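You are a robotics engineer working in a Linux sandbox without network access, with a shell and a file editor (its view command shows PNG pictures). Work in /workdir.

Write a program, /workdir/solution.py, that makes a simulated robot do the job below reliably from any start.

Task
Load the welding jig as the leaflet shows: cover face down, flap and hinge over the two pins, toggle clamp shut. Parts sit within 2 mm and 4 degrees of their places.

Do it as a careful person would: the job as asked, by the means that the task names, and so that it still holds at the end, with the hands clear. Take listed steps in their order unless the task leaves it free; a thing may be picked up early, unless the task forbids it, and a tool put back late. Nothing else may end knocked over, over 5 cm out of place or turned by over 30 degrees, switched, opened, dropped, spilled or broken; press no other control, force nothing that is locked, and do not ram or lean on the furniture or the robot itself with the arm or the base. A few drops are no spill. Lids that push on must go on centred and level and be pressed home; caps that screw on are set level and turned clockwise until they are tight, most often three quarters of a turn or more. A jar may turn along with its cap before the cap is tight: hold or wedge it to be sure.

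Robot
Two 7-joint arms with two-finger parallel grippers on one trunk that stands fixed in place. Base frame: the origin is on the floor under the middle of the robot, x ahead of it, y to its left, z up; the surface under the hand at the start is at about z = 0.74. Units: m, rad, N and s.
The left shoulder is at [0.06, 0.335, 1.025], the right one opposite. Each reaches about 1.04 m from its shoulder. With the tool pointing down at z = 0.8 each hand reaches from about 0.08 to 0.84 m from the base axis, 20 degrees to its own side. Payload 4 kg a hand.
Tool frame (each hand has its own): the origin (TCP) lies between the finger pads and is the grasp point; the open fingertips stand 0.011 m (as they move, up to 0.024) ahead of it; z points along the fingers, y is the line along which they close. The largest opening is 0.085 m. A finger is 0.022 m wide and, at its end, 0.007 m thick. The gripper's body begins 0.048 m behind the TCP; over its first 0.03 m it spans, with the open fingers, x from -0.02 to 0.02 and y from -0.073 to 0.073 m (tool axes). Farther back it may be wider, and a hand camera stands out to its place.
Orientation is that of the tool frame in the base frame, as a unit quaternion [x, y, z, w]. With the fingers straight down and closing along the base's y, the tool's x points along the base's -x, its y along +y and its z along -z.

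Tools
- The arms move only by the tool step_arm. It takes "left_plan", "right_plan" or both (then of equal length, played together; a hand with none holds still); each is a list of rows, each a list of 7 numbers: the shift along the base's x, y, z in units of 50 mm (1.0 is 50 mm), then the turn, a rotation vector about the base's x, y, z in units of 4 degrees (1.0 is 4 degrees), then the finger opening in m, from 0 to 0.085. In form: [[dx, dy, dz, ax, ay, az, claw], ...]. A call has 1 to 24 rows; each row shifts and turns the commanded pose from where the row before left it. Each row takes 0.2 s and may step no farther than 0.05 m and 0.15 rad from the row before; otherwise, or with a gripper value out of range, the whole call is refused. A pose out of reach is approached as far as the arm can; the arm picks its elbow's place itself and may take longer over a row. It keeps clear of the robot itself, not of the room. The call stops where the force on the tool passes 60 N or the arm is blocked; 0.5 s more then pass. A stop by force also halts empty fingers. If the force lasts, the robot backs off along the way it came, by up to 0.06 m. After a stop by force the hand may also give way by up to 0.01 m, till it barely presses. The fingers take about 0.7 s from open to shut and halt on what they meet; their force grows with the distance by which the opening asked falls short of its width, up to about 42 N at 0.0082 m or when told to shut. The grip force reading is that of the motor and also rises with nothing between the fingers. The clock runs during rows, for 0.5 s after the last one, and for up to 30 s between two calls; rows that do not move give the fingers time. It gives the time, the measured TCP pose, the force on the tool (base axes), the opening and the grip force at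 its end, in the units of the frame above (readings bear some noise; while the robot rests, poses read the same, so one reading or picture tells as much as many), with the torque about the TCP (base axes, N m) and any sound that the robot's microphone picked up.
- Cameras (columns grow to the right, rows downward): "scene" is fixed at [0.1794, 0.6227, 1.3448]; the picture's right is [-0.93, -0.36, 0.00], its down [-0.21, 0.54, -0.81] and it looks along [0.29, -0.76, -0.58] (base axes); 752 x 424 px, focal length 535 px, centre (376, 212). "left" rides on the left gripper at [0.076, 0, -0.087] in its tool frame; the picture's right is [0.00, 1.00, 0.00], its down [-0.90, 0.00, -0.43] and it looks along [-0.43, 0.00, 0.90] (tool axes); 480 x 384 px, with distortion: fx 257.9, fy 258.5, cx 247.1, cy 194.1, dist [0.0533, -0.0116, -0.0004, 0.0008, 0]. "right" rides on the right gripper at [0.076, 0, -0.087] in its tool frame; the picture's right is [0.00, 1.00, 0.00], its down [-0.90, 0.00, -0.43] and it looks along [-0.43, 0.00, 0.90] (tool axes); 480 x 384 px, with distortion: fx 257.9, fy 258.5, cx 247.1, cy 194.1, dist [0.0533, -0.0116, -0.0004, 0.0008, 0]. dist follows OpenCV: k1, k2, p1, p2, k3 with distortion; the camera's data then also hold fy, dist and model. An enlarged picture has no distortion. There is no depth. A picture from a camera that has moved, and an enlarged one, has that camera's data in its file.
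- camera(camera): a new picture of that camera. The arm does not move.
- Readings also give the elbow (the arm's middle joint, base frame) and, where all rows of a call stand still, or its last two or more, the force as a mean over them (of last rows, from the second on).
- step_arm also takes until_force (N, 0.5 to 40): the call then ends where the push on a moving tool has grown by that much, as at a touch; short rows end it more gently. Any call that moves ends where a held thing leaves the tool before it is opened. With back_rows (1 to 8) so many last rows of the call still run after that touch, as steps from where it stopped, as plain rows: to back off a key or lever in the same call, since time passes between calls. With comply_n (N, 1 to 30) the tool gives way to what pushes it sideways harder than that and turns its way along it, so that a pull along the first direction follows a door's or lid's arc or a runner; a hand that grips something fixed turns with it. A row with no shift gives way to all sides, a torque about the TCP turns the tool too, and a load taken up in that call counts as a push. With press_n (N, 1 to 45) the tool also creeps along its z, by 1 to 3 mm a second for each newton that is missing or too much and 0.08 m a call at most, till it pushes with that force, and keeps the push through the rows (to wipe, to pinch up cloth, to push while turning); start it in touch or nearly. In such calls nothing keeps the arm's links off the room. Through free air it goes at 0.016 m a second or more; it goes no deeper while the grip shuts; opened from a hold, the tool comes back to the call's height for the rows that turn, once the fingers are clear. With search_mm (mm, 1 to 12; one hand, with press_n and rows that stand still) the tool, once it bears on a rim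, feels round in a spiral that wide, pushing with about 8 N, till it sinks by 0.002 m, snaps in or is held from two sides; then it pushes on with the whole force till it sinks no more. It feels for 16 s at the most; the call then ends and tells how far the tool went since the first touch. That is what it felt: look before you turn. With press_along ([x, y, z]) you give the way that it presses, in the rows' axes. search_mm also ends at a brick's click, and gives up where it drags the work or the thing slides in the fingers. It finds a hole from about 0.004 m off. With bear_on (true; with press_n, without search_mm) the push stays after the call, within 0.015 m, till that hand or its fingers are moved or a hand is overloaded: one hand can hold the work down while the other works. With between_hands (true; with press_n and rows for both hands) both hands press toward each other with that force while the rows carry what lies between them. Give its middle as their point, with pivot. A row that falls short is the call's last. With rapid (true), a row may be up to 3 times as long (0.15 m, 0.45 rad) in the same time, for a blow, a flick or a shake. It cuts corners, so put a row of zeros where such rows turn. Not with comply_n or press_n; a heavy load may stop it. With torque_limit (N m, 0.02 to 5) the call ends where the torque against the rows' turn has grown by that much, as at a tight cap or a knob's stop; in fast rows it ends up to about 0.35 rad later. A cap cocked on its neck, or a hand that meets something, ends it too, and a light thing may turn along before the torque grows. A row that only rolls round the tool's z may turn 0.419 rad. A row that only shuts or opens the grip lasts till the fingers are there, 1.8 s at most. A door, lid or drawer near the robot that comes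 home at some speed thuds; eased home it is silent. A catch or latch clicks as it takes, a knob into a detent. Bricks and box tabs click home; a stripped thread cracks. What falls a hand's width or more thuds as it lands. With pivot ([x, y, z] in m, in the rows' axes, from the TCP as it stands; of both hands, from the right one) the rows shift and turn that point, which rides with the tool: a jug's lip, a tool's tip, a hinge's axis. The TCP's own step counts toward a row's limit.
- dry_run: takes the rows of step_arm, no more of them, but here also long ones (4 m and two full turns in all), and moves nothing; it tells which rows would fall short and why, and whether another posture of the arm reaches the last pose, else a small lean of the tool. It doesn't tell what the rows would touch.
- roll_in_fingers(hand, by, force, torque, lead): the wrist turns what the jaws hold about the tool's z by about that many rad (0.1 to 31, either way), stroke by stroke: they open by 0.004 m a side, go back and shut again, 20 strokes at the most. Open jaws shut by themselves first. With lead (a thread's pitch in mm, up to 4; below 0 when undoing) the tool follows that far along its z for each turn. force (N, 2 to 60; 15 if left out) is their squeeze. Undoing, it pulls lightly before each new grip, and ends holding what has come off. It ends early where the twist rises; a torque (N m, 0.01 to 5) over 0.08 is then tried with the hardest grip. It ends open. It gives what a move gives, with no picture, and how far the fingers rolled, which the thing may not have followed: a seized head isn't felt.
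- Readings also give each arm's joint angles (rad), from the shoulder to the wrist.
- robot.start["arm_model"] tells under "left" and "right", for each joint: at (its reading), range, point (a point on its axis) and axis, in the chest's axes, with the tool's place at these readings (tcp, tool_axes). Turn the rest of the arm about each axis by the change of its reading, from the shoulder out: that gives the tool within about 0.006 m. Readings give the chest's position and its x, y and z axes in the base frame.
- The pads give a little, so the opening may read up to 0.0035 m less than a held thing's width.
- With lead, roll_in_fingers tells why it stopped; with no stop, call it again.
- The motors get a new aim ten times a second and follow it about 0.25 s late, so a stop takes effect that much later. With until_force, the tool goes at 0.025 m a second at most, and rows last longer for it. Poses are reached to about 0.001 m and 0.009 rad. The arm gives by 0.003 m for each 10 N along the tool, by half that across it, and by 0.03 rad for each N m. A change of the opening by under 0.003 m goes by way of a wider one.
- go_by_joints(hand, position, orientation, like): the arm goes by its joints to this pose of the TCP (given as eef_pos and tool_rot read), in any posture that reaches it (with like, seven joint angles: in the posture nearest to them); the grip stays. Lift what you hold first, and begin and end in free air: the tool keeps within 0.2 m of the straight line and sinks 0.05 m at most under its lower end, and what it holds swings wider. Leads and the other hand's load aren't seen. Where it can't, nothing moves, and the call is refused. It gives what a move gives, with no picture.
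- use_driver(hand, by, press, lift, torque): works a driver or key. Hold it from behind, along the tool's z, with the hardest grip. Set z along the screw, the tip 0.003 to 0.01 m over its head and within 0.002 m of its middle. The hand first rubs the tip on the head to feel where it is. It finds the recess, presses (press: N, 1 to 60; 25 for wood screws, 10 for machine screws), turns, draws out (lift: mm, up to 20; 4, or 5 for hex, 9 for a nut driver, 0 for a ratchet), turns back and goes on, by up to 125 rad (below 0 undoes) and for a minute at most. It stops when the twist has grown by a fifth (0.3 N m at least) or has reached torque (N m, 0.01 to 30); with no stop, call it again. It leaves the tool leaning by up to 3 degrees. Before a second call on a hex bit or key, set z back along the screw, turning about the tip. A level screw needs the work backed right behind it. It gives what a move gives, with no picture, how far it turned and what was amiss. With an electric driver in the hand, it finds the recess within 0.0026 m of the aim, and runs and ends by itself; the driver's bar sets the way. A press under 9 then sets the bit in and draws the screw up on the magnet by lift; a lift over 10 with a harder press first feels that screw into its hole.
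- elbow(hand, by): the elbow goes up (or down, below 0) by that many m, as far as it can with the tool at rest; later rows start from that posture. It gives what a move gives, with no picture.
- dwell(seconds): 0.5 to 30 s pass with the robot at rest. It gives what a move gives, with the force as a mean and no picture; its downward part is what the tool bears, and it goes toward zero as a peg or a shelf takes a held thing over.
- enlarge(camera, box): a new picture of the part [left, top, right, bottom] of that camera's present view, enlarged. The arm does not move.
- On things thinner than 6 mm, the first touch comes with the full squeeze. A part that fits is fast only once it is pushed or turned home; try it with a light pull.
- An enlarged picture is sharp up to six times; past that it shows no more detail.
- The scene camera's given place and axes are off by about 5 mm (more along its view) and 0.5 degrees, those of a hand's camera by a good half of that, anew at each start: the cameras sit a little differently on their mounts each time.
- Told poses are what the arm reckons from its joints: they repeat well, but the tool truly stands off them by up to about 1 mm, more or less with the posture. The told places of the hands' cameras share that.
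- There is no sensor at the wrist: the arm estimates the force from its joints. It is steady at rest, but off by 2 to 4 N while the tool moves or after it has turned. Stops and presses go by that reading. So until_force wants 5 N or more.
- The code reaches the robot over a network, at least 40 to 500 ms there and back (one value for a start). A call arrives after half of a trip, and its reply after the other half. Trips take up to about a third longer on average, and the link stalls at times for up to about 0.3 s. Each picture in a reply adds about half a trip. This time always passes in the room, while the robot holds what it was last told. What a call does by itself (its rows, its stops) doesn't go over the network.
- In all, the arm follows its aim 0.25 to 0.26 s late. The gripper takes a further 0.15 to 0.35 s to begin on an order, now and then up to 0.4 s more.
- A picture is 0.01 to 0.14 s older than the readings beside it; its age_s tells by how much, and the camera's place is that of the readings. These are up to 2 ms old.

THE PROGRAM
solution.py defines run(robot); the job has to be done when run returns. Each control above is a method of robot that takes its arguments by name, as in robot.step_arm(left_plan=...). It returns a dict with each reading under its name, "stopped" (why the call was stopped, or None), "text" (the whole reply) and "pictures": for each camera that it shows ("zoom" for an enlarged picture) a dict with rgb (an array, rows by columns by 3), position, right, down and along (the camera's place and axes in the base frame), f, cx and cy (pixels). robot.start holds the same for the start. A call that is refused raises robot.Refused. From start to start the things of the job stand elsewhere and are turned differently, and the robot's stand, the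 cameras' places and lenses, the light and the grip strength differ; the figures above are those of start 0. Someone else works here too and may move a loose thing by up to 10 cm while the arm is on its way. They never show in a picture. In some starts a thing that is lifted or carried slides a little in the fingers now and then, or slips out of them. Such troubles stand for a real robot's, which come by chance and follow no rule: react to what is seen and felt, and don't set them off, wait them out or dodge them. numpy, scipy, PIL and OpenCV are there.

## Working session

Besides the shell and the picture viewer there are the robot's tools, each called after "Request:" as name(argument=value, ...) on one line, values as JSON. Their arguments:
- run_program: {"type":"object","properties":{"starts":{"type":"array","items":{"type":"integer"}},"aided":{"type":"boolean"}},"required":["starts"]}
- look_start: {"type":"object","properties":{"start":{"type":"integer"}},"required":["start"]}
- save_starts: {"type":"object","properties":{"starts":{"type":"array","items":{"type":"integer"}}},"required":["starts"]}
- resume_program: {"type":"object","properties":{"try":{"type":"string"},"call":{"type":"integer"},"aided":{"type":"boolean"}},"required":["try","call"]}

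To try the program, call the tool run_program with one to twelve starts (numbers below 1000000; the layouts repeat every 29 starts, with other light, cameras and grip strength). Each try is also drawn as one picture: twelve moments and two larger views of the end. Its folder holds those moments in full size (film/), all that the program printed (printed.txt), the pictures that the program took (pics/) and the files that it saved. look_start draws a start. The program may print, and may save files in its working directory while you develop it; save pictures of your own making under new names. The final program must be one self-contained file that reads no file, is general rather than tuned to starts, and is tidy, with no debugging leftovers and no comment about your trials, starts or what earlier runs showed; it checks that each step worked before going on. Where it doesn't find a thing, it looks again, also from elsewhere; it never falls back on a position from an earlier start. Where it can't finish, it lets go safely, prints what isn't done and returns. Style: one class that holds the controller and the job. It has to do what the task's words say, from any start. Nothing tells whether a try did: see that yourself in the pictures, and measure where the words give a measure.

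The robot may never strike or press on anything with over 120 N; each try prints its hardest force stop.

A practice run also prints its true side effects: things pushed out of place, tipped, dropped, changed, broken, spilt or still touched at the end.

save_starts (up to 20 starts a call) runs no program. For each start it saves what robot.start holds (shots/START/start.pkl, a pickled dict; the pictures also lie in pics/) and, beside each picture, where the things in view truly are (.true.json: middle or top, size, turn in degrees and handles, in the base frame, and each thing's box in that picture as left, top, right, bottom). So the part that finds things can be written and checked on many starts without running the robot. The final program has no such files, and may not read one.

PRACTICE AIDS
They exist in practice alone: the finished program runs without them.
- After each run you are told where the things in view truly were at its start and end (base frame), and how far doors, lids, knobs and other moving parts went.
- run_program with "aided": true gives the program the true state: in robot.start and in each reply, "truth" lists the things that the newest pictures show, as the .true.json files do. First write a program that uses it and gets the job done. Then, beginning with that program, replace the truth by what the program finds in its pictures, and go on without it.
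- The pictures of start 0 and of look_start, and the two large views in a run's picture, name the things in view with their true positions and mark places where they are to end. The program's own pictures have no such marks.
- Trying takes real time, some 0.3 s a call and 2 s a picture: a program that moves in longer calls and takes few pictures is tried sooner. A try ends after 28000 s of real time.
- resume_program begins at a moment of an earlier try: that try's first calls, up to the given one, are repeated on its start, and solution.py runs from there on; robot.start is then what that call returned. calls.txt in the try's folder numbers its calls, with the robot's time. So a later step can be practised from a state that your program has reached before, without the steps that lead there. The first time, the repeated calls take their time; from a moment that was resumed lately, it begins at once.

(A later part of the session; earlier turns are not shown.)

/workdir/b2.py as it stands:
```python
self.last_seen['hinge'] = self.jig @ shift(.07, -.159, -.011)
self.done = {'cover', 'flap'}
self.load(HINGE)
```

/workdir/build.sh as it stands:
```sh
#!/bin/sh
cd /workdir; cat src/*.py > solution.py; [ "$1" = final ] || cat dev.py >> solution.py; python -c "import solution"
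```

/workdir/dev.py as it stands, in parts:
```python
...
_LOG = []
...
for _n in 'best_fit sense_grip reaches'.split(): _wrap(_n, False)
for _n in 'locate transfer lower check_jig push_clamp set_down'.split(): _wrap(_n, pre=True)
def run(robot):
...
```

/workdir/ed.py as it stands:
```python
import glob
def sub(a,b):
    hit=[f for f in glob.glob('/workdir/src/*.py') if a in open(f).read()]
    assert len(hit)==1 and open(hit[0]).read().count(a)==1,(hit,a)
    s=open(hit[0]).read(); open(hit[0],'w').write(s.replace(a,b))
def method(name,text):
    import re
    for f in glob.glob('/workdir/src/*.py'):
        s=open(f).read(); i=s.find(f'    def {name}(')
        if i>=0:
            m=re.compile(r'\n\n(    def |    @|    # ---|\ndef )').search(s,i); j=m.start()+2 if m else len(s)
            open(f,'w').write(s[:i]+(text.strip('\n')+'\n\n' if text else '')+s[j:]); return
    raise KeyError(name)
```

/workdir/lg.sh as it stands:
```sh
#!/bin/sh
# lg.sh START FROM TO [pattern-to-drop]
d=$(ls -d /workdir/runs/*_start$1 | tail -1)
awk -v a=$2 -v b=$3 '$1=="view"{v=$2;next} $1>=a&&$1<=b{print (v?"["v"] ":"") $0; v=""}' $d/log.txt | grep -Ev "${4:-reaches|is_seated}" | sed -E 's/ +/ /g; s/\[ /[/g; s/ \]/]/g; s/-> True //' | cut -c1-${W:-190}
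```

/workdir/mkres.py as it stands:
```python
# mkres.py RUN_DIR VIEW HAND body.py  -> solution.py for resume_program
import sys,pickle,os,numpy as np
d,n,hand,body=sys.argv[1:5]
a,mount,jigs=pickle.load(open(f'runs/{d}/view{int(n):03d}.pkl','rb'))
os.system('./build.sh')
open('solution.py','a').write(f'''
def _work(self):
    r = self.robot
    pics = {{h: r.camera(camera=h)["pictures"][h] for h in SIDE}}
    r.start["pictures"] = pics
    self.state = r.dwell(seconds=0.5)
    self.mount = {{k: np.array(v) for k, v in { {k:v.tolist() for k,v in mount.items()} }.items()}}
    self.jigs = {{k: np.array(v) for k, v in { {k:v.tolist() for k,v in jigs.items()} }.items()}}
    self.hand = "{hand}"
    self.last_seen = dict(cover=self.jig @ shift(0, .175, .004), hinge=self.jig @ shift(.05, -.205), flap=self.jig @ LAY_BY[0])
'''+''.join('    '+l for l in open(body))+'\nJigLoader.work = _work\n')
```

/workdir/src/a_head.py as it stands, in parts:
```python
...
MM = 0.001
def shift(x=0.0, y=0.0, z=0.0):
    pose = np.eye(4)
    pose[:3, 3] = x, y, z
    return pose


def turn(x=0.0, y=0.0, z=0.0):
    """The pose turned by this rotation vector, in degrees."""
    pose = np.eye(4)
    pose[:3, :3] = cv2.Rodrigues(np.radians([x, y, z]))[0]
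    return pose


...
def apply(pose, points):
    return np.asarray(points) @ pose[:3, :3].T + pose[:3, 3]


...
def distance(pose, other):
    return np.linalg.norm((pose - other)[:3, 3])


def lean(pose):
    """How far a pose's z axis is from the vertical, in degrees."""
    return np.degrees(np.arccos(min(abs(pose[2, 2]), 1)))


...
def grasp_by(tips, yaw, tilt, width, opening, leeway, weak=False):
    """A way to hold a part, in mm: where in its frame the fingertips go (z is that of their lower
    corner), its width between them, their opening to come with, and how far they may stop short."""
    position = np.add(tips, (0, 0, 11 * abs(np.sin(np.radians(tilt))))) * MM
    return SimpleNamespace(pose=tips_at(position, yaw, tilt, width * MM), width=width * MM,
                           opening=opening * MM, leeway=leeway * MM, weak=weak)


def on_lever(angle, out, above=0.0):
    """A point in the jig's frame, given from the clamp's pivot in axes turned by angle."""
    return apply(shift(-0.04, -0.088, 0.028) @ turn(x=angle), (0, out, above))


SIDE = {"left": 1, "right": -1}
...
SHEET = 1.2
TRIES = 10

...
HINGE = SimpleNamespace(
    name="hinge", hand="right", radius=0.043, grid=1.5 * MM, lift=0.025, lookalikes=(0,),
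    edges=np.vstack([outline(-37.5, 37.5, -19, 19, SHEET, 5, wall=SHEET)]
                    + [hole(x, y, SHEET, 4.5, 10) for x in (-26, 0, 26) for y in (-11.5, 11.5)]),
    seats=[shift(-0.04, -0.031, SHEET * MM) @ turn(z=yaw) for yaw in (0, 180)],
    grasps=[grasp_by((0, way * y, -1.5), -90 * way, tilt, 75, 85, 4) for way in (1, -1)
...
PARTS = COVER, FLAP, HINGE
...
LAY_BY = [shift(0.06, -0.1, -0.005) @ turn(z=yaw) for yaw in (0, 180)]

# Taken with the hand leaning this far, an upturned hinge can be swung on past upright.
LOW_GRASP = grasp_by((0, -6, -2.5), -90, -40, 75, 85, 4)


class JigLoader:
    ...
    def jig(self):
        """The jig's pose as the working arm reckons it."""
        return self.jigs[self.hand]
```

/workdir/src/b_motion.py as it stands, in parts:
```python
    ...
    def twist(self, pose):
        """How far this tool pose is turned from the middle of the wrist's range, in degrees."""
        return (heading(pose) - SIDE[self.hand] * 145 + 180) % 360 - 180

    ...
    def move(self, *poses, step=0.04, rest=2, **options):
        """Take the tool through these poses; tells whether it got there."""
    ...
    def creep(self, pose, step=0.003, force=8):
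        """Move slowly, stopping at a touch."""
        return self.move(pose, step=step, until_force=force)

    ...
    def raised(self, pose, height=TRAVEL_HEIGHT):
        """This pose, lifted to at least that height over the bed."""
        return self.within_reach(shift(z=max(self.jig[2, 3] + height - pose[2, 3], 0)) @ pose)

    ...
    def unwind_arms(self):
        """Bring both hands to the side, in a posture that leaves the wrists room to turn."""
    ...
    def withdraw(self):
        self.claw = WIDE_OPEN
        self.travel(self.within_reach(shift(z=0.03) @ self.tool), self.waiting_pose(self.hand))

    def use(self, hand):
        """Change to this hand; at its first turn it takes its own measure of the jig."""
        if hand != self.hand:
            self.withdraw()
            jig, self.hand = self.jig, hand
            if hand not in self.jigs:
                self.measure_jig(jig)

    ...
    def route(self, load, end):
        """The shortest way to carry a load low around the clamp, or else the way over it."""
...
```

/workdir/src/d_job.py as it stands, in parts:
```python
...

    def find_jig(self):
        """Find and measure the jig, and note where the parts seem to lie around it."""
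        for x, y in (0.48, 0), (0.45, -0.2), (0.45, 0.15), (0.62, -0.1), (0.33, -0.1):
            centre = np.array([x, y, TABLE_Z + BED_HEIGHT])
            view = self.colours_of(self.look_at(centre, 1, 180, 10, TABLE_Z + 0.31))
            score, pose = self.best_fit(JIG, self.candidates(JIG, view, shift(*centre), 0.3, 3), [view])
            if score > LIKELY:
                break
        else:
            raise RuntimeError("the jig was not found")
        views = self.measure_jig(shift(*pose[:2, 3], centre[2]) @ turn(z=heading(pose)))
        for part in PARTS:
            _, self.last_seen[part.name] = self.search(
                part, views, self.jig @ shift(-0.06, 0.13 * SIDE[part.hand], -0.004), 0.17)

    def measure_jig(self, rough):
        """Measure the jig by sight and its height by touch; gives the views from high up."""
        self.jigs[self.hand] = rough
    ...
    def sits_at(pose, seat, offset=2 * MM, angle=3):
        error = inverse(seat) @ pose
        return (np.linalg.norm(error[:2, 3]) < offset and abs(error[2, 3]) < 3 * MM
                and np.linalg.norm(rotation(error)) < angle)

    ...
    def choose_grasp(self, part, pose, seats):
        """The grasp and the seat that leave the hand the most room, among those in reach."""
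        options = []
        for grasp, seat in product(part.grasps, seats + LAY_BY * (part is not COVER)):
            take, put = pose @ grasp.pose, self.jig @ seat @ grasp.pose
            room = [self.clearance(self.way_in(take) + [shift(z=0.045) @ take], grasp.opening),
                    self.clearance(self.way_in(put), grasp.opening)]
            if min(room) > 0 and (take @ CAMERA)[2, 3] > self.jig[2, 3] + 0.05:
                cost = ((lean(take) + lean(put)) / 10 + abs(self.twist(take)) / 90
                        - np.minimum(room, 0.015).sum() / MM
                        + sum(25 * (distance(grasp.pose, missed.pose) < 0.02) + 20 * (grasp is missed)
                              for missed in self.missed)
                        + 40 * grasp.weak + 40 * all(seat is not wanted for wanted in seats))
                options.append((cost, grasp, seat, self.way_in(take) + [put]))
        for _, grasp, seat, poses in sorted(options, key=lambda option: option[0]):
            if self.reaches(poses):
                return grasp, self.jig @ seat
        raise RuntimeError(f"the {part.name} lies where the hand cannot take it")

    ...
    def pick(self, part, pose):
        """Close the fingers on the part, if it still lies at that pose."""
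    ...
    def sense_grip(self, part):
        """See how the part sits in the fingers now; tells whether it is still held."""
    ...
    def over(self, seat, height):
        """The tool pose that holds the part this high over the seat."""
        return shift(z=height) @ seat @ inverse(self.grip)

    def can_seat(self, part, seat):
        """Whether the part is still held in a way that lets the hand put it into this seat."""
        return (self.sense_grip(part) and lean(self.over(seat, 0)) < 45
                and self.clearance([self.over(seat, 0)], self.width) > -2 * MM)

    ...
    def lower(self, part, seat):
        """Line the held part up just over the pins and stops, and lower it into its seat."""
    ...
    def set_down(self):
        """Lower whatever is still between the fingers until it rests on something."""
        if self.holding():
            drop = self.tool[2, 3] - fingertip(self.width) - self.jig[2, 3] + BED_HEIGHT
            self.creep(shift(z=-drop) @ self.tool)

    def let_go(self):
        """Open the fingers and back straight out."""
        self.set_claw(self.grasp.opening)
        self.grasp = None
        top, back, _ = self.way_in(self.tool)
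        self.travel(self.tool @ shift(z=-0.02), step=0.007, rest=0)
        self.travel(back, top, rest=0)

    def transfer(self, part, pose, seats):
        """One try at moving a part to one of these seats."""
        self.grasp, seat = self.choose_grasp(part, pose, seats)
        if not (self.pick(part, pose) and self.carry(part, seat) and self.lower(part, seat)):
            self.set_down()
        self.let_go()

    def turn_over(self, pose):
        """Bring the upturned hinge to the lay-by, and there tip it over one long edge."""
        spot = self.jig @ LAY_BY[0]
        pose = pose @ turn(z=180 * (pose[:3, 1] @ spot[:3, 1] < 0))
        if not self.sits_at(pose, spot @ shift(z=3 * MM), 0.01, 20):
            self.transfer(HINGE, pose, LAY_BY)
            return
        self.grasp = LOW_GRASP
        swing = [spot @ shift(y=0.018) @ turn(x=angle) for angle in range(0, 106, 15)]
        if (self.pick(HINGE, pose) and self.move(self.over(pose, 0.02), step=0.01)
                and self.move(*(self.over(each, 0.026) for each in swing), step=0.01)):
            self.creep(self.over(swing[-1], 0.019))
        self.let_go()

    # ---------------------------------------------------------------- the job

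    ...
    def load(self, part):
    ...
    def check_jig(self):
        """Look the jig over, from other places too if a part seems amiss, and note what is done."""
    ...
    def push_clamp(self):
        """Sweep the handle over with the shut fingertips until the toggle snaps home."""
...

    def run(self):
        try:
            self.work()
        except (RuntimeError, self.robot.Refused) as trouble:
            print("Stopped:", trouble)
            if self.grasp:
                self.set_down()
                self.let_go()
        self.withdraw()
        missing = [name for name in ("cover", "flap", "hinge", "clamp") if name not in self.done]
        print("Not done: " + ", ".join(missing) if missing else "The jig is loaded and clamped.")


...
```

View /workdir/v/a.png

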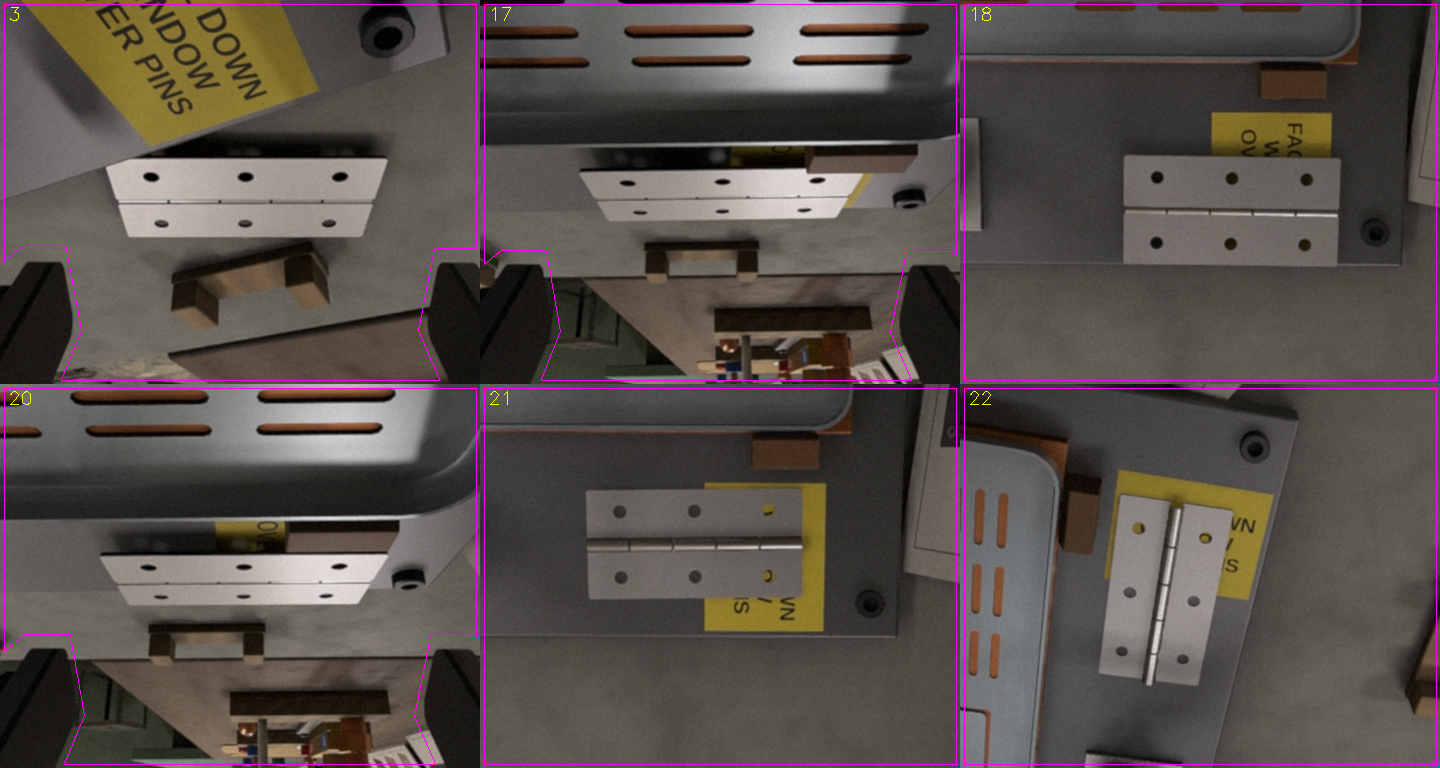

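```bash
cd /workdir && python - <<'E'
from ed import *
sub('''# Taken with the hand leaning this far, an upturned hinge can be swung on past upright.
LOW_GRASP = grasp_by((0, -6, -2.5), -90, -40, 75, 85, 4)
''','''# A hinge that has fallen on its back rests on its knuckle, with its leaves this much higher.
# Taken with the hand leaning low, it can be swung on past upright.
KNUCKLE = 3.8 * MM
UPTURNED = SimpleNamespace(**{**vars(HINGE), "edges": HINGE.edges + KNUCKLE * np.eye(7)[2]})
LOW_GRASP = grasp_by((0, -4, -0.5), -90, -40, 75, 85, 4)
''')
method('turn_over','''
    def turn_over(self, pose):
        """Bring the upturned hinge to the lay-by or, once there, tip it over one long edge."""
        spot = self.jig @ LAY_BY[0]
        pose = pose @ shift(z=-KNUCKLE) @ turn(z=180 * (pose[:3, 1] @ spot[:3, 1] < 0))
        if not self.sits_at(pose, spot, 0.01, 20):
            self.transfer(UPTURNED, pose, LAY_BY)
            return
        self.grasp = LOW_GRASP
        swing = [spot @ shift(y=0.012) @ turn(x=angle) for angle in range(0, 106, 15)]
        if (self.pick(UPTURNED, pose) and self.lift(UPTURNED)
                and self.move(*(self.over(each, 0.026) for each in swing), step=0.01)):
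            self.creep(self.over(swing[-1], 0.02))
        self.let_go()
''')
method('carry','''
    def lift(self, part):
        """Lift the part to its carrying height, and again by as much as it sags."""
        for least in 0.015, 0:
            lowest = apply(self.tool @ self.grip, part.edges[:, :3])[:, 2].min()
            rise = max(self.jig[2, 3] + part.lift - lowest, least)
            self.move(shift(z=rise) @ self.tool, step=0.01)
            if not self.sense_grip(part):
                return False
        self.missed = []
        return True

    def carry(self, part, seat):
        end = self.over(seat, self.jig[2, 3] + part.lift - seat[2, 3])
        arrived = self.move(*self.route(apply(self.grip, part.edges[::2, :3]), end), step=0.015)
        return self.can_seat(part, seat) and arrived
''')
sub('''        if not (self.pick(part, pose) and self.carry(part, seat) and self.lower(part, seat)):''','''        if not (self.pick(part, pose) and self.lift(part)
                and self.carry(part, seat) and self.lower(part, seat)):''')
sub('''                cost = ((lean(take) + lean(put)) / 10 + abs(self.twist(take)) / 90
''','''                cost = ((lean(take) + lean(put) + abs(self.twist(take) - self.twist(put))) / 10
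                        + abs(self.twist(take)) / 90
''')
E
python mkres.py 019_start26 70 right b2.py
```

```text
(no output)
```

Request:
resume_program(try="runs/019_start26", call=201)

```text
start 26: the program ran to its end; ended at 619 s after 93 calls; force stops 0; side effects: none; picture: runs/022_start26/film.png
truly, at the start (base frame, m): pressed cover middle [0.431, 0.165, 0.764], turned 90.0 degrees; tabbed flap middle [0.264, -0.191, 0.748], turned -109.0 degrees; flat hinge middle [0.481, -0.215, 0.759], turned -90.0 degrees; toggle clamp middle [0.391, -0.115, 0.829], turned to 95.0 degrees (shut 0.0, open 95.0); water tube middle [0.513, -0.415, 0.783], turned -90.0 degrees; copper shank middle [0.589, -0.415, 0.783], turned -90.0 degrees; leaflet middle [0.682, 0.086, 0.873], turned -97.0 degrees; electrode cap middle [0.501, -0.505, 0.752], turned -90.0 degrees
truly, at the end (base frame, m): pressed cover middle [0.431, -0.01, 0.76], turned 90.0 degrees; tabbed flap middle [0.39, -0.01, 0.764], turned -90.0 degrees; flat hinge middle [0.391, -0.041, 0.76], turned -90.0 degrees; water tube middle [0.513, -0.415, 0.783], turned -90.0 degrees; electrode cap middle [0.501, -0.505, 0.752], turned -90.0 degrees; copper shank middle [0.589, -0.415, 0.783], turned -90.0 degrees; red work t-shirt middle [0.43, 0.659, 0.784], its own corners (two of the hem, then the upper outer ends) [[0.419, 0.729, 0.741], [0.423, 0.518, 0.749], [0.369, 0.606, 0.741], [0.38, 0.644, 0.741]], the middle of its top edge [0.358, 0.589, 0.741], 13% lying open; toggle clamp middle [0.391, -0.115, 0.829], turned to 95.0 degrees (shut 0.0, open 95.0)
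truly, parts that move: toggle clamp turns from 0 (shut) to 95 (open) degrees: 95 at the start, 95 to 95 on the way, 95 at the end
Not done: clamp
t619 cpu3 transfers [0, 0, 2] inspects 5 stops 0 lost 0 unreach 0
```

```bash
cd /workdir && python - <<'E'
from ed import *
sub('''                        + sum(25 * (distance(grasp.pose, missed.pose) < 0.02) + 20 * (grasp is missed)
                              for missed in self.missed)
''','''                        + sum(30 * alike(grasp, missed) + 15 * (grasp is missed)
                              for missed in self.missed)
''')
sub('''def on_lever(''','''def alike(grasp, other):
    return grasp.width == other.width and distance(grasp.pose, other.pose) < 0.04


def on_lever(''')
method('work','''
    def load_and_clamp(self):
        for _ in range(5):
            missing = [part for part in PARTS if part.name not in self.done]
            for part in missing:
                self.load(part)
            if not missing:
                self.push_clamp()
            self.check_jig()
            if "clamp" in self.done:
                break

    def retreat(self):
        """Put down what is held and take the hands out of the way."""
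        if self.grasp:
            self.set_down()
            self.let_go()
        self.move(self.raised(self.tool, 0.24), step=0.02)
        self.unwind_arms()

    def attempt(self, stage):
        """Do a stage of the job, afresh after any trouble; tells whether it came to its end."""
        for _ in range(3):
            try:
                stage()
                return True
            except (RuntimeError, self.robot.Refused) as trouble:
                print("Trouble:", trouble)
                self.retreat()
        return False
''')
method('run','''
    def run(self):
        try:
            self.unwind_arms()
            if all(map(self.attempt, (self.survey, self.clear_bed, self.load_and_clamp))):
                self.withdraw()
        except (RuntimeError, self.robot.Refused) as trouble:
            print("Stopped:", trouble)
        missing = [name for name in ("cover", "flap", "hinge", "clamp") if name not in self.done]
        print("Not done: " + ", ".join(missing) if missing else "The jig is loaded and clamped.")

''')
sub('''    def find_jig(self):
        """Find and measure the jig, and note where the parts seem to lie around it."""
''','''    def survey(self):
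        """Find the jig, measure it with each hand, and note where the parts seem to lie."""
        self.hand, self.jigs = "right", {}
''')
sub('''0.13 * SIDE[part.hand], -0.004), 0.17)
''','''0.13 * SIDE[part.hand], -0.004), 0.17)
        self.use("left")
        self.measure_jig(self.jigs["right"])
''')
method('use','''
    def use(self, hand):
        if hand != self.hand:
            self.withdraw()
            self.hand = hand
''')
E
tail -12 src/d_job.py
cat > b3.py <<'E'
import os
rng = np.random.default_rng(SEED)
part = PART
self.last_seen['hinge'] = self.jig @ shift(*HINGE_AT)
self.last_seen['flap'] = self.jig @ shift(*FLAP_AT)
self.last_seen['cover'] = self.jig.copy()
self.load(part)
for k in range(COUNT):
    n0 = len(_LOG)
    x, y, yaw = SPOT
    spot = shift(x * MM, y * MM, 0.012) @ turn(z=yaw)
    try:
        pose = self.last_seen[part.name]
        self.missed = []
        try: self.grasp, seat = self.choose_grasp(part, pose, [spot])
        except RuntimeError: continue
        if distance(seat, self.jig @ spot) > 0.001: self.grasp = None; continue
        if self.pick(part, pose) and self.lift(part): self.carry(part, seat)
        self.let_go()
        _LOG.append(f"{self.state['time']:.0f} ##### drop {k}")
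        n0 = len(_LOG); t = self.state['time']
        self.load(part); res = 'ok'
    except RuntimeError as e:
        res = str(e)
    c = lambda s: sum(s in l for l in _LOG[n0:])
    print(f"{k} t{t:.0f} at {x:.0f},{y:.0f},{yaw:.0f}: {res} picks {c(' pick ')} insp {c(' inspect ')} stops {c('STOP')} lost {c('left the tool')}")
    if res != 'ok': break
E
cat > drop.sh <<'E'
#!/bin/sh
# drop.sh RUN VIEW HAND PART SEED COUNT 'SPOT expr' 'HINGE_AT' 'FLAP_AT'
sed "s/SEED/$5/; s/PART$/$4/; s/COUNT/$6/; s/SPOT/$7/; s/HINGE_AT/${8:-(-.04,-.031,.001)}/; s/FLAP_AT/${9:-(-.04,0,0)}/" /workdir/b3.py > /workdir/b4.py; cd /workdir; python mkres.py $1 $2 $3 b4.py
E
chmod +x drop.sh
grep -n "== \(check_jig\|locate\)" runs/019_start4/log.txt | cut -c1-40 | tr '\n' ' '; awk '$2>95 && $2<232{printf "%s:%s:%s ", $1,$2,substr($4,1,1)}' runs/019_start4/calls.txt
```

```text
        try:
            self.unwind_arms()
            if all(map(self.attempt, (self.survey, self.clear_bed, self.load_and_clamp))):
                self.withdraw()
        except (RuntimeError, self.robot.Refused) as trouble:
            print("Stopped:", trouble)
        missing = [name for name in ("cover", "flap", "hinge", "clamp") if name not in self.done]
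        print("Not done: " + ", ".join(missing) if missing else "The jig is loaded and clamped.")


def run(robot):
    JigLoader(robot).run()
48:70 == locate flap 57:81 == locate cover 109:121 == locate cover 117:126 == locate flap 161:169 == locate flap 169:174 == locate hinge 224:215 == locate hinge 232:221 == check_jig  246:240 == check_jig  49:97.7:s 50:97.8:e 51:100.8:s 52:102.8:s 53:104.4:s 54:104.5:e 55:105.7:s 56:105.8:e 57:109.2:s 58:109.3:e 59:111.2:s 60:111.2:e 61:112.5:s 62:112.6:e 63:113.8:s 64:113.9:e 65:116.0:s 66:116.0:e 67:118.1:s 68:119.2:s 69:120.6:s 70:122.1:s 71:122.2:e 72:126.0:s 73:126.1:e 74:130.2:s 75:132.6:s 76:132.6:e 77:136.5:s 78:136.6:e 79:137.3:d 80:140.9:s 81:144.8:s 82:144.9:e 83:148.0:s 84:150.1:s 85:152.1:s 86:152.2:e 87:153.4:s 88:153.5:e 89:159.2:s 90:159.9:s 91:160.0:e 92:161.7:s 93:161.7:e 94:164.2:s 95:164.2:e 96:166.3:s 97:167.5:s 98:168.8:s 99:170.2:s 100:170.2:e 101:174.1:s 102:174.1:e 103:176.7:s 104:176.9:e 105:180.8:s 106:180.8:e 107:181.4:d 108:184.7:s 109:188.5:s 110:188.6:e 111:191.7:s 112:193.8:s 113:195.4:s 114:195.5:e 115:196.7:s 116:196.8:e 117:202.2:s 118:202.3:e 119:203.9:s 120:204.0:e 121:205.3:s 122:205.3:e 123:206.6:s 124:206.7:e 125:207.9:s 126:208.0:e 127:210.2:s 128:210.3:e 129:212.3:s 130:213.5:s 131:214.9:s 132:216.7:s 133:216.7:e 134:220.6:s 135:220.7:e 136:222.1:s 137:222.2:e 138:226.0:s 139:226.1:e 140:228.1:s 141:231.9:s 
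```

```bash
cd /workdir && ./drop.sh 019_start4 45 right HINGE 1 14 '((rng.uniform(30,70), rng.uniform(-210,-30)) if k%2 else (rng.uniform(-50,30), rng.uniform(-45,-10))) + (rng.normal(0,20),)'
```

```text
(no output)
```

Request:
resume_program(try="runs/019_start4", call=135)

```text
start 4: the program ran to its end; ended at 233 s after 3 calls; force stops 0; side effects: none; picture: runs/023_start4/film.png
truly, at the start (base frame, m): pressed cover middle [0.481, 0.215, 0.764], turned 90.0 degrees; tabbed flap middle [0.343, -0.186, 0.748], turned 1.0 degrees; flat hinge middle [0.531, -0.165, 0.759], turned -90.0 degrees; toggle clamp middle [0.441, -0.065, 0.829], turned to 95.0 degrees (shut 0.0, open 95.0); water tube middle [0.563, -0.365, 0.783], turned -90.0 degrees; copper shank middle [0.639, -0.365, 0.783], turned -90.0 degrees; electrode cap middle [0.551, -0.455, 0.752], turned -90.0 degrees; leaflet middle [0.788, 0.105, 0.873], turned -94.0 degrees
truly, at the end (base frame, m): pressed cover middle [0.481, 0.04, 0.76], turned 90.0 degrees; tabbed flap middle [0.441, 0.04, 0.764], turned -90.0 degrees; flat hinge middle [0.441, 0.009, 0.76], turned -90.0 degrees; toggle clamp middle [0.441, -0.065, 0.829], turned to 95.0 degrees (shut 0.0, open 95.0); leaflet middle [0.788, 0.105, 0.873], turned -94.0 degrees; red work t-shirt middle [0.48, 0.709, 0.784], its own corners (two of the hem, then the upper outer ends) [[0.469, 0.779, 0.741], [0.473, 0.568, 0.749], [0.419, 0.656, 0.741], [0.43, 0.694, 0.741]], the middle of its top edge [0.408, 0.639, 0.741], 13% lying open
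truly, parts that move: toggle clamp turns from 0 (shut) to 95 (open) degrees: 95 at the start, 95 to 95 on the way, 95 at the end
^^^^^^^^^^^^^^^^^^^^^^^^^^^^^^^^^^^^^^^^^^^^^^^^^^^
  File "solution.py", line 960, in attempt
    stage()
    ~~~~~^^
  File "solution.py", line 628, in survey
    view = self.colours_of(self.look_at(centre, 1, 180, 10, TABLE_Z + 0.31))
                           ~~~~~~~~~~~~^^^^^^^^^^^^^^^^^^^^^^^^^^^^^^^^^^^^
  File "solution.py", line 385, in look_at
    return self.picture(target, radius)
           ~~~~~~~~~~~~^^^^^^^^^^^^^^^^
  File "solution.py", line 368, in picture
    lens = self.robot.start["pictures"][self.hand]
           ~~~~~~~~~~~~~~~~~~~~~~~~~~~~^^^^^^^^^^^
KeyError: 'right'

t233 cpu0 transfers [0, 0, 0] inspects 0 stops 0 lost 0 unreach 0
```

```bash
cd /workdir && sed -i 's/JigLoader.work = _work/JigLoader.run = _work/' mkres.py && sed -i "s/'locate transfer lower/'locate transfer turn_over retreat lower/" dev.py && ./drop.sh 019_start4 45 right HINGE 1 14 '((rng.uniform(30,70), rng.uniform(-210,-30)) if k%2 else (rng.uniform(-50,30), rng.uniform(-45,-10))) + (rng.normal(0,20),)'
```

```text
(no output)
```

Request:
resume_program(try="runs/019_start4", call=135)

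```text
start 4: the program ran to its end; ended at 1094 s after 580 calls; force stops 0; side effects: none; picture: runs/024_start4/film.png
truly, at the start (base frame, m): pressed cover middle [0.481, 0.215, 0.764], turned 90.0 degrees; tabbed flap middle [0.343, -0.186, 0.748], turned 1.0 degrees; flat hinge middle [0.531, -0.165, 0.759], turned -90.0 degrees; toggle clamp middle [0.441, -0.065, 0.829], turned to 95.0 degrees (shut 0.0, open 95.0); water tube middle [0.563, -0.365, 0.783], turned -90.0 degrees; copper shank middle [0.639, -0.365, 0.783], turned -90.0 degrees; electrode cap middle [0.551, -0.455, 0.752], turned -90.0 degrees; leaflet middle [0.788, 0.105, 0.873], turned -94.0 degrees
truly, at the end (base frame, m): pressed cover middle [0.482, 0.04, 0.76], turned 90.0 degrees; tabbed flap middle [0.441, 0.04, 0.764], turned -90.0 degrees; flat hinge middle [0.441, 0.009, 0.76], turned 90.0 degrees; toggle clamp middle [0.441, -0.065, 0.829], turned to 95.0 degrees (shut 0.0, open 95.0); leaflet middle [0.788, 0.105, 0.873], turned -94.0 degrees; red work t-shirt middle [0.48, 0.709, 0.784], its own corners (two of the hem, then the upper outer ends) [[0.469, 0.779, 0.741], [0.473, 0.568, 0.749], [0.419, 0.656, 0.741], [0.43, 0.694, 0.741]], the middle of its top edge [0.408, 0.639, 0.741], 13% lying open; water tube middle [0.563, -0.365, 0.783], turned -90.0 degrees; copper shank middle [0.639, -0.365, 0.783], turned -90.0 degrees
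truly, parts that move: toggle clamp turns from 0 (shut) to 95 (open) degrees: 95 at the start, 95 to 95 on the way, 95 at the end
0 t249 at -9,-12,7: ok picks 1 insp 2 stops 0 lost 0
1 t314 at 68,-154,9: ok picks 1 insp 2 stops 0 lost 0
2 t381 at 16,-31,7: ok picks 1 insp 2 stops 0 lost 0
4 t446 at -24,-17,-10: ok picks 2 insp 3 stops 0 lost 0
5 t538 at 48,-186,-6: ok picks 1 insp 3 stops 0 lost 0
6 t606 at -34,-36,0: ok picks 1 insp 2 stops 0 lost 0
8 t672 at 27,-20,-3: ok picks 5 insp 6 stops 0 lost 0
9 t870 at 41,-181,4: ok picks 2 insp 5 stops 1 lost 1
11 t977 at 55,-45,13: ok picks 1 insp 2 stops 0 lost 0
13 t1050 at 56,-57,-14: ok picks 1 insp 2 stops 0 lost 0
t1094 cpu27 transfers [0, 0, 16] inspects 30 stops 2 lost 2 unreach 0
```

```bash
cd /workdir && cat > br.sh <<'E'
#!/bin/sh
# br.sh START T0 T1 : brief log
W=400 ./lg.sh $1 $2 $3 'reaches|best_fit|sense_grip [a-z]* v|== (locate|transfer|lower)|route|[0-9]+ move .*w0.0[0-9]* *$' | sed -E 's/(inspect [a-z]+) .* -> /\1 /; s/(choose_grasp [a-z]+) .* -> /\1 /; s/(pick [a-z]+) J<[^>]*>/\1/' | cut -c1-${W:-170}
E
chmod +x br.sh; ./br.sh 4 446 515; echo; ./br.sh 4 672 950
```

```text
446 ##### drop 4
452 inspect hinge (0.9747, J<[-23. -16.9 7.6] h172.1 [0.3 9.8]>)
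452 choose_grasp hinge (v<[-0. -4.3 14.2] h90.0 [-0. -5.]>, J<[-40. -31. 1.2] h180.0 [0. 0.]>)
466 pick hinge -> False ff1.9
466 == set_down 
477 inspect hinge (0.9684, J<[-5.5 -8.8 6.1] h-15.6 [-14.5 -0.2]>)
477 choose_grasp hinge (v<[-0. 4.3 14.2] h-90.0 [0. -5.]>, J<[-40. -31. 1.2] h0.0 [0. 0.]>)
490 pick hinge ff26.7
491 sense_grip hinge v<[0. 4.2 15.7] h-90.5 [-0.3 -3.9]> w0.0752
492 sense_grip hinge v<[0.1 4. 15.6] h-90.4 [-0.3 -3.2]> w0.0747
494 sense_grip hinge v<[0.2 3.7 15.8] h-90.4 [-0.2 -2.2]> w0.0747
496 sense_grip hinge v<[0.1 3.9 15.7] h-90.3 [-0.3 -2.]> w0.0747
498 sense_grip hinge v<[-0.1 3.8 15.8] h-90.4 [-0.3 -2.1]> w0.0747
500 sense_grip hinge v<[-0.1 3.6 15.9] h-90.5 [-0.3 -2.]> w0.0747
510 inspect hinge (0.9553, J<[-39.9 -30.6 1.4] h0.3 [-0.4 -0.2]>)
510 choose_grasp hinge (v<[-0. 4.3 14.2] h-90.0 [0. -5.]>, J<[48.1 -185.9 12.] h-5.8 [0. 0.]>)

672 ##### drop 8
678 inspect hinge (0.9729, J<[25.9 -19. 1.2] h-3.4 [-0.2 -0.]>)
678 choose_grasp hinge (v<[-0. 4.3 14.2] h-90.0 [0. -5.]>, J<[-40. -31. 1.2] h0.0 [0. 0.]>)
695 pick hinge ff26.3
696 sense_grip hinge -> False v<[0.3 4.5 14.9] h-90.3 [-0.3 -4.9]> w0.0605
696 == set_down 
706 inspect hinge (0.9827, J<[25.6 -20.4 0.8] h-4.7 [-0.6 0.1]>)
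706 choose_grasp hinge (v<[-0. 1.8 15.6] h-90.0 [-0. -15.]>, J<[-40. -31. 1.2] h0.0 [0. 0.]>)
724 pick hinge ff26.5
726 sense_grip hinge -> False v<[0.5 1.7 15.3] h-89.7 [0.1 -15.]> w0.0612
726 == set_down 
737 inspect hinge (0.9786, J<[26.3 -21.7 1.] h-5.8 [-0.3 -0.1]>)
737 choose_grasp hinge (v<[-0. 1.2 16.5] h-90.0 [-0. -25.]>, J<[-40. -31. 1.2] h0.0 [0. 0.]>)
755 pick hinge ff27.0
757 sense_grip hinge -> False v<[-0.9 0.6 16.8] h-89.7 [-0. -24.8]> w0.0612
757 == set_down 
768 inspect hinge (0.978, J<[25.7 -24. 0.3] h172.7 [0.3 -0.2]>)
768 choose_grasp hinge (v<[-0. 0. 25.1] h-0.0 [0. -0.]>, J<[60. -100. -5.] h180.0 [0. 0.]>)
784 pick hinge ff6.6
786 sense_grip hinge v<[-0.1 0. 26.] h0.4 [0. -0.5]> w0.0053
788 sense_grip hinge v<[0.2 0.1 25.7] h0.4 [0.1 0.1]> w0.0053
790 sense_grip hinge v<[-0.1 -0.1 25.6] h0.3 [0.6 0.1]> w0.0053
793 sense_grip hinge v<[-0.2 0.1 25.8] h0.5 [0.2 0.1]> w0.0053
796 sense_grip hinge v<[0.2 0.2 25.6] h0.4 [0.3 0.2]> w0.0053
807 inspect hinge (0.9631, J<[59.8 -99.8 -5.2] h-0.0 [-0.3 -0.1]>)
807 choose_grasp hinge (v<[-0. 4.3 14.2] h-90.0 [0. -5.]>, J<[-40. -31. 1.2] h0.0 [0. 0.]>)
819 pick hinge ff27.2
821 sense_grip hinge v<[0. 5.2 16.2] h-90.4 [-0.1 -5.1]> w0.0747
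822 sense_grip hinge v<[0. 5.2 16.1] h-90.4 [-0.1 -5.2]> w0.0747
826 sense_grip hinge v<[0.1 5.1 16.3] h-90.3 [-0.1 -5.2]> w0.0747
828 sense_grip hinge v<[0.1 5. 16.3] h-90.3 [-0.1 -5.2]> w0.0747
829 sense_grip hinge v<[0.1 5.1 16.2] h-90.3 [-0.1 -5.2]> w0.0747
832 sense_grip hinge v<[0. 5.1 16.4] h-90.3 [-0.3 -5.3]> w0.0747
842 inspect hinge (0.9496, J<[-39.3 -30.7 0.8] h0.3 [-0.5 0.]>)
842 choose_grasp hinge (v<[-0. 4.3 14.2] h-90.0 [0. -5.]>, J<[41.1 -181.1 12.] h4.3 [0. 0.]>)
856 pick hinge ff26.8
857 sense_grip hinge v<[0. 5.5 16.4] h-90.0 [-0.1 -5.]> w0.0747
858 sense_grip hinge v<[0. 5.5 16.4] h-90.0 [-0.1 -5.]> w0.0747
865 sense_grip hinge v<[0.1 5.6 16.2] h-90.0 [-0.1 -5.]> w0.0747
870 ##### drop 9
876 inspect hinge (0.9898, J<[35.7 -173.1 -15.8] h-179.7 [0.2 0.1]>)
881 inspect hinge (0.9841, J<[35.5 -173.1 -15.8] h0.4 [-0.2 -0.1]>)
881 choose_grasp hinge (v<[-0. 4.3 14.2] h-90.0 [0. -5.]>, J<[-40. -31. 1.2] h0.0 [0. 0.]>)
893 pick hinge ff27.0
894 sense_grip hinge v<[0.1 4.4 16.7] h-90.1 [-0.2 -4.2]> w0.0747
896 sense_grip hinge v<[0. 4.2 16.8] h-90.1 [-0.2 -4.4]> w0.0747
 899 move Jv<[60. -20. 41.8] h-90.1 [-0.2 -4.4]> Jv<[-40. -26.8 41.8] h-90.1 [-0.2 -4.4]> -> False err [98.8 -133.8 -1.7] [-0.8 -0.2 0.2] F[-1.5, 1.0, -1.5] w0.0605 STOP 
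899 sense_grip hinge -> False v<[0. 4.2 16.8] h-90.1 [-0.2 -4.4]> w0.0605
899 == set_down 
909 inspect hinge (0.9829, J<[52.2 -202.1 -0.2] h-0.2 [-0.2 0.]>)
914 inspect hinge (0.9801, J<[52.4 -201.9 -0.1] h-0.2 [-0.1 0.]>)
914 choose_grasp hinge (v<[-0. 4.3 14.2] h-90.0 [0. -5.]>, J<[-40. -31. 1.2] h0.0 [0. 0.]>)
926 pick hinge ff27.1
928 sense_grip hinge v<[0.2 4.8 13.9] h-89.7 [-0.8 -4.8]> w0.0747
929 sense_grip hinge v<[0.2 4.8 13.9] h-89.7 [-0.8 -4.7]> w0.0747
934 sense_grip hinge v<[0.3 4.8 14.] h-89.6 [-0.8 -4.9]> w0.0747
936 sense_grip hinge v<[0.3 4.9 13.9] h-89.6 [-0.8 -4.9]> w0.0747
939 sense_grip hinge v<[0.3 5. 13.7] h-89.7 [-0.7 -5.]> w0.0747
949 inspect hinge (0.9497, J<[-39.5 -30.5 0.9] h180.0 [0.5 -0.1]>)
949 choose_grasp hinge (v<[-0. -4.3 14.2] h90.0 [-0. -5.]>, J<[60. -100. -5.] h180.0 [0. 0.]>)
949 choose_grasp hinge (v<[-0. -4.3 14.2] h90.0 [-0. -5.]>, J<[54.5 -44.9 12.] h13.3 [0. 0.]>)
```

```bash
cd /workdir && sed -i 's/^TRIES = 10/TRIES = 15/' src/a_head.py && ./drop.sh 019_start4 45 right FLAP 2 24 '((rng.uniform(-160,80), rng.uniform(-200,50), rng.uniform(-180,180)) if k%2 else (rng.uniform(-125,0), rng.uniform(-50,30), rng.normal(0,50)))' '(.05,-.205,0)'
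```

```text
(no output)
```

Request:
resume_program(try="runs/019_start4", call=102)

```text
start 4: the program ran to its end; ended at 1803 s after 1074 calls; force stops 0; side effects: none; picture: runs/025_start4/film.png
truly, at the start (base frame, m): pressed cover middle [0.481, 0.215, 0.764], turned 90.0 degrees; tabbed flap middle [0.343, -0.186, 0.748], turned 1.0 degrees; flat hinge middle [0.531, -0.165, 0.759], turned -90.0 degrees; toggle clamp middle [0.441, -0.065, 0.829], turned to 95.0 degrees (shut 0.0, open 95.0); water tube middle [0.563, -0.365, 0.783], turned -90.0 degrees; copper shank middle [0.639, -0.365, 0.783], turned -90.0 degrees; electrode cap middle [0.551, -0.455, 0.752], turned -90.0 degrees; leaflet middle [0.788, 0.105, 0.873], turned -94.0 degrees
truly, at the end (base frame, m): pressed cover middle [0.482, 0.04, 0.76], turned 90.0 degrees; tabbed flap middle [0.441, 0.04, 0.764], turned -90.0 degrees; flat hinge middle [0.532, -0.165, 0.759], turned -89.0 degrees; toggle clamp middle [0.441, -0.065, 0.829], turned to 95.0 degrees (shut 0.0, open 95.0); leaflet middle [0.788, 0.105, 0.873], turned -94.0 degrees; red work t-shirt middle [0.48, 0.709, 0.784], its own corners (two of the hem, then the upper outer ends) [[0.469, 0.779, 0.741], [0.473, 0.568, 0.749], [0.419, 0.656, 0.741], [0.43, 0.694, 0.741]], the middle of its top edge [0.408, 0.639, 0.741], 13% lying open; water tube middle [0.563, -0.365, 0.783], turned -90.0 degrees
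truly, parts that move: toggle clamp turns from 0 (shut) to 95 (open) degrees: 95 at the start, 95 to 95 on the way, 95 at the end
0 t202 at -92,-26,-21: ok picks 1 insp 2 stops 0 lost 0
1 t271 at -138,-50,82: ok picks 2 insp 5 stops 1 lost 1
2 t370 at -102,-46,14: ok picks 2 insp 5 stops 0 lost 0
3 t472 at -2,-59,-126: ok picks 1 insp 2 stops 0 lost 0
4 t545 at -71,4,23: ok picks 1 insp 2 stops 0 lost 0
5 t612 at -8,42,66: ok picks 1 insp 2 stops 0 lost 0
6 t676 at -76,-35,42: ok picks 2 insp 3 stops 0 lost 0
7 t766 at -37,23,99: ok picks 1 insp 2 stops 0 lost 0
8 t828 at -85,24,103: ok picks 0 insp 1 stops 0 lost 0
9 t864 at 7,-173,-142: ok picks 1 insp 3 stops 0 lost 0
10 t947 at -100,21,54: ok picks 1 insp 2 stops 0 lost 0
11 t1010 at 44,-39,-34: ok picks 1 insp 2 stops 0 lost 0
12 t1080 at -60,-3,-56: ok picks 1 insp 2 stops 0 lost 0
13 t1149 at -55,23,41: ok picks 2 insp 3 stops 1 lost 1
14 t1238 at -21,-10,-28: ok picks 0 insp 1 stops 0 lost 0
16 t1268 at -112,-47,52: ok picks 1 insp 3 stops 0 lost 0
17 t1341 at -50,24,121: ok picks 1 insp 2 stops 0 lost 0
18 t1414 at -77,28,119: ok picks 1 insp 2 stops 0 lost 0
19 t1483 at 24,-98,-109: ok picks 1 insp 2 stops 0 lost 0
20 t1552 at -104,-36,-9: ok picks 1 insp 2 stops 0 lost 0
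21 t1618 at -155,8,-144: ok picks 1 insp 3 stops 0 lost 0
22 t1698 at -69,-11,60: ok picks 1 insp 2 stops 0 lost 0
23 t1763 at -39,34,90: ok picks 1 insp 2 stops 0 lost 0
t1803 cpu53 transfers [0, 25, 0] inspects 56 stops 6 lost 6 unreach 0
```

```bash
cd /workdir && sed -i 's/sense_grip \[a-z\]\* v/sense_grip [a-z]* -> True/' br.sh; ./br.sh 4 370 440; echo; ./br.sh 4 766 835 | tail -8; ./drop.sh 019_start4 45 left COVER 3 14 '(rng.normal(0,4), rng.uniform(0,175), rng.normal(0,3))' '(.05,-.205,0)' '(-.138,-.226,-.016)'
```

```text
370 ##### drop 2
376 inspect flap (0.9425, J<[-140. -51.4 -3.1] h5.3 [-0.1 -20.1]>)
381 inspect flap (0.9505, J<[-140.1 -51.4 -3.6] h5.2 [-0.6 -20.]>)
381 choose_grasp flap (v<[0. 26. 27.8] h180.0 [0. -0.]>, J<[-40. 0. 0.] h0.0 [0. 0.]>)
393 pick flap ff20.1
395 sense_grip flap -> False v<[0.1 25.5 27.4] h-179.8 [0. 0.1]> w0.0
395 == set_down 
405 inspect flap (0.9262, J<[-141.2 -54.2 -3.3] h-2.1 [-0.5 -19.7]>)
411 inspect flap (0.9335, J<[-141.2 -54.2 -3.7] h-2.1 [-0.2 -19.6]>)
411 choose_grasp flap (v<[4.2 26. 28.8] h180.0 [-0. -10.]>, J<[-40. 0. 0.] h0.0 [0. 0.]>)
423 pick flap ff19.7

808 inspect flap (0.9097, J<[-40.3 0.5 -0.] h0.0 [0.3 -0.1]>)
808 choose_grasp flap (v<[0. 26. 27.8] h180.0 [0. -0.]>, J<[-85.2 23.9 12.] h102.8 [0. 0.]>)
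822 pick flap ff19.4
 824 move Jv<[-40.5 25.7 54.5] h-179.5 [-0.2 0.3]> -> False err [-0.3 0.9 0.] [0.1 0. 0.] F[1.6, 1.2, -1.4] w0.0 STOP row 5: the held thing left the tool; the commanded 
824 sense_grip flap -> False v<[-0.2 25.7 27.5] h179.9 [-0.1 0.2]> w0.0
828 ##### drop 8
833 inspect flap (0.8939, J<[-39.9 0.7 -0.1] h0.1 [0.1 -0.1]>)
833 choose_grasp flap (v<[0. 26. 27.8] h180.0 [0. -0.]>, J<[6.5 -173.2 12.] h-142.4 [0. 0.]>)
```

Request:
resume_program(try="runs/019_start4", call=73)

```text
start 4: the program ran to its end; ended at 1037 s after 615 calls; force stops 0; side effects: none; picture: runs/026_start4/film.png
truly, at the start (base frame, m): pressed cover middle [0.481, 0.215, 0.764], turned 90.0 degrees; tabbed flap middle [0.343, -0.186, 0.748], turned 1.0 degrees; flat hinge middle [0.531, -0.165, 0.759], turned -90.0 degrees; toggle clamp middle [0.441, -0.065, 0.829], turned to 95.0 degrees (shut 0.0, open 95.0); water tube middle [0.563, -0.365, 0.783], turned -90.0 degrees; copper shank middle [0.639, -0.365, 0.783], turned -90.0 degrees; electrode cap middle [0.551, -0.455, 0.752], turned -90.0 degrees; leaflet middle [0.788, 0.105, 0.873], turned -94.0 degrees
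truly, at the end (base frame, m): pressed cover middle [0.481, 0.04, 0.76], turned 90.0 degrees; tabbed flap middle [0.343, -0.186, 0.748], turned 1.0 degrees; flat hinge middle [0.531, -0.165, 0.759], turned -90.0 degrees; toggle clamp middle [0.441, -0.065, 0.829], turned to 95.0 degrees (shut 0.0, open 95.0); leaflet middle [0.788, 0.105, 0.873], turned -94.0 degrees; water tube middle [0.563, -0.365, 0.783], turned -90.0 degrees; electrode cap middle [0.551, -0.455, 0.752], turned -90.0 degrees; copper shank middle [0.639, -0.365, 0.783], turned -90.0 degrees
truly, parts that move: toggle clamp turns from 0 (shut) to 95 (open) degrees: 95 at the start, 95 to 95 on the way, 95 at the end
0 t154 at 8,41,1: ok picks 1 insp 2 stops 0 lost 0
1 t216 at -2,16,-1: ok picks 1 insp 2 stops 0 lost 0
2 t281 at -8,28,-3: ok picks 1 insp 2 stops 1 lost 0
3 t341 at 13,68,-1: ok picks 0 insp 2 stops 0 lost 0
4 t375 at -1,103,-3: ok picks 1 insp 2 stops 0 lost 0
5 t443 at -2,50,-1: ok picks 1 insp 2 stops 0 lost 0
6 t505 at 4,51,0: ok picks 2 insp 4 stops 1 lost 0
7 t605 at 6,52,-2: ok picks 1 insp 2 stops 0 lost 0
8 t669 at -1,102,6: ok picks 1 insp 2 stops 0 lost 0
9 t735 at -1,5,3: ok picks 1 insp 2 stops 0 lost 0
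10 t799 at -4,116,3: ok picks 1 insp 2 stops 0 lost 0
11 t864 at 2,110,2: ok picks 1 insp 2 stops 0 lost 0
12 t933 at -11,126,-3: ok picks 1 insp 2 stops 0 lost 0
13 t997 at -7,115,2: ok picks 1 insp 2 stops 0 lost 0
t1037 cpu43 transfers [14, 0, 0] inspects 31 stops 10 lost 0 unreach 0
```

```bash
cd /workdir && ./build.sh && rm -rf src_027 && cp -r src src_027 && df -h /workdir | tail -1 && du -sh runs
```

```text
/dev/vda        252G  5.0G   77G   7% /
3.5G	runs
```

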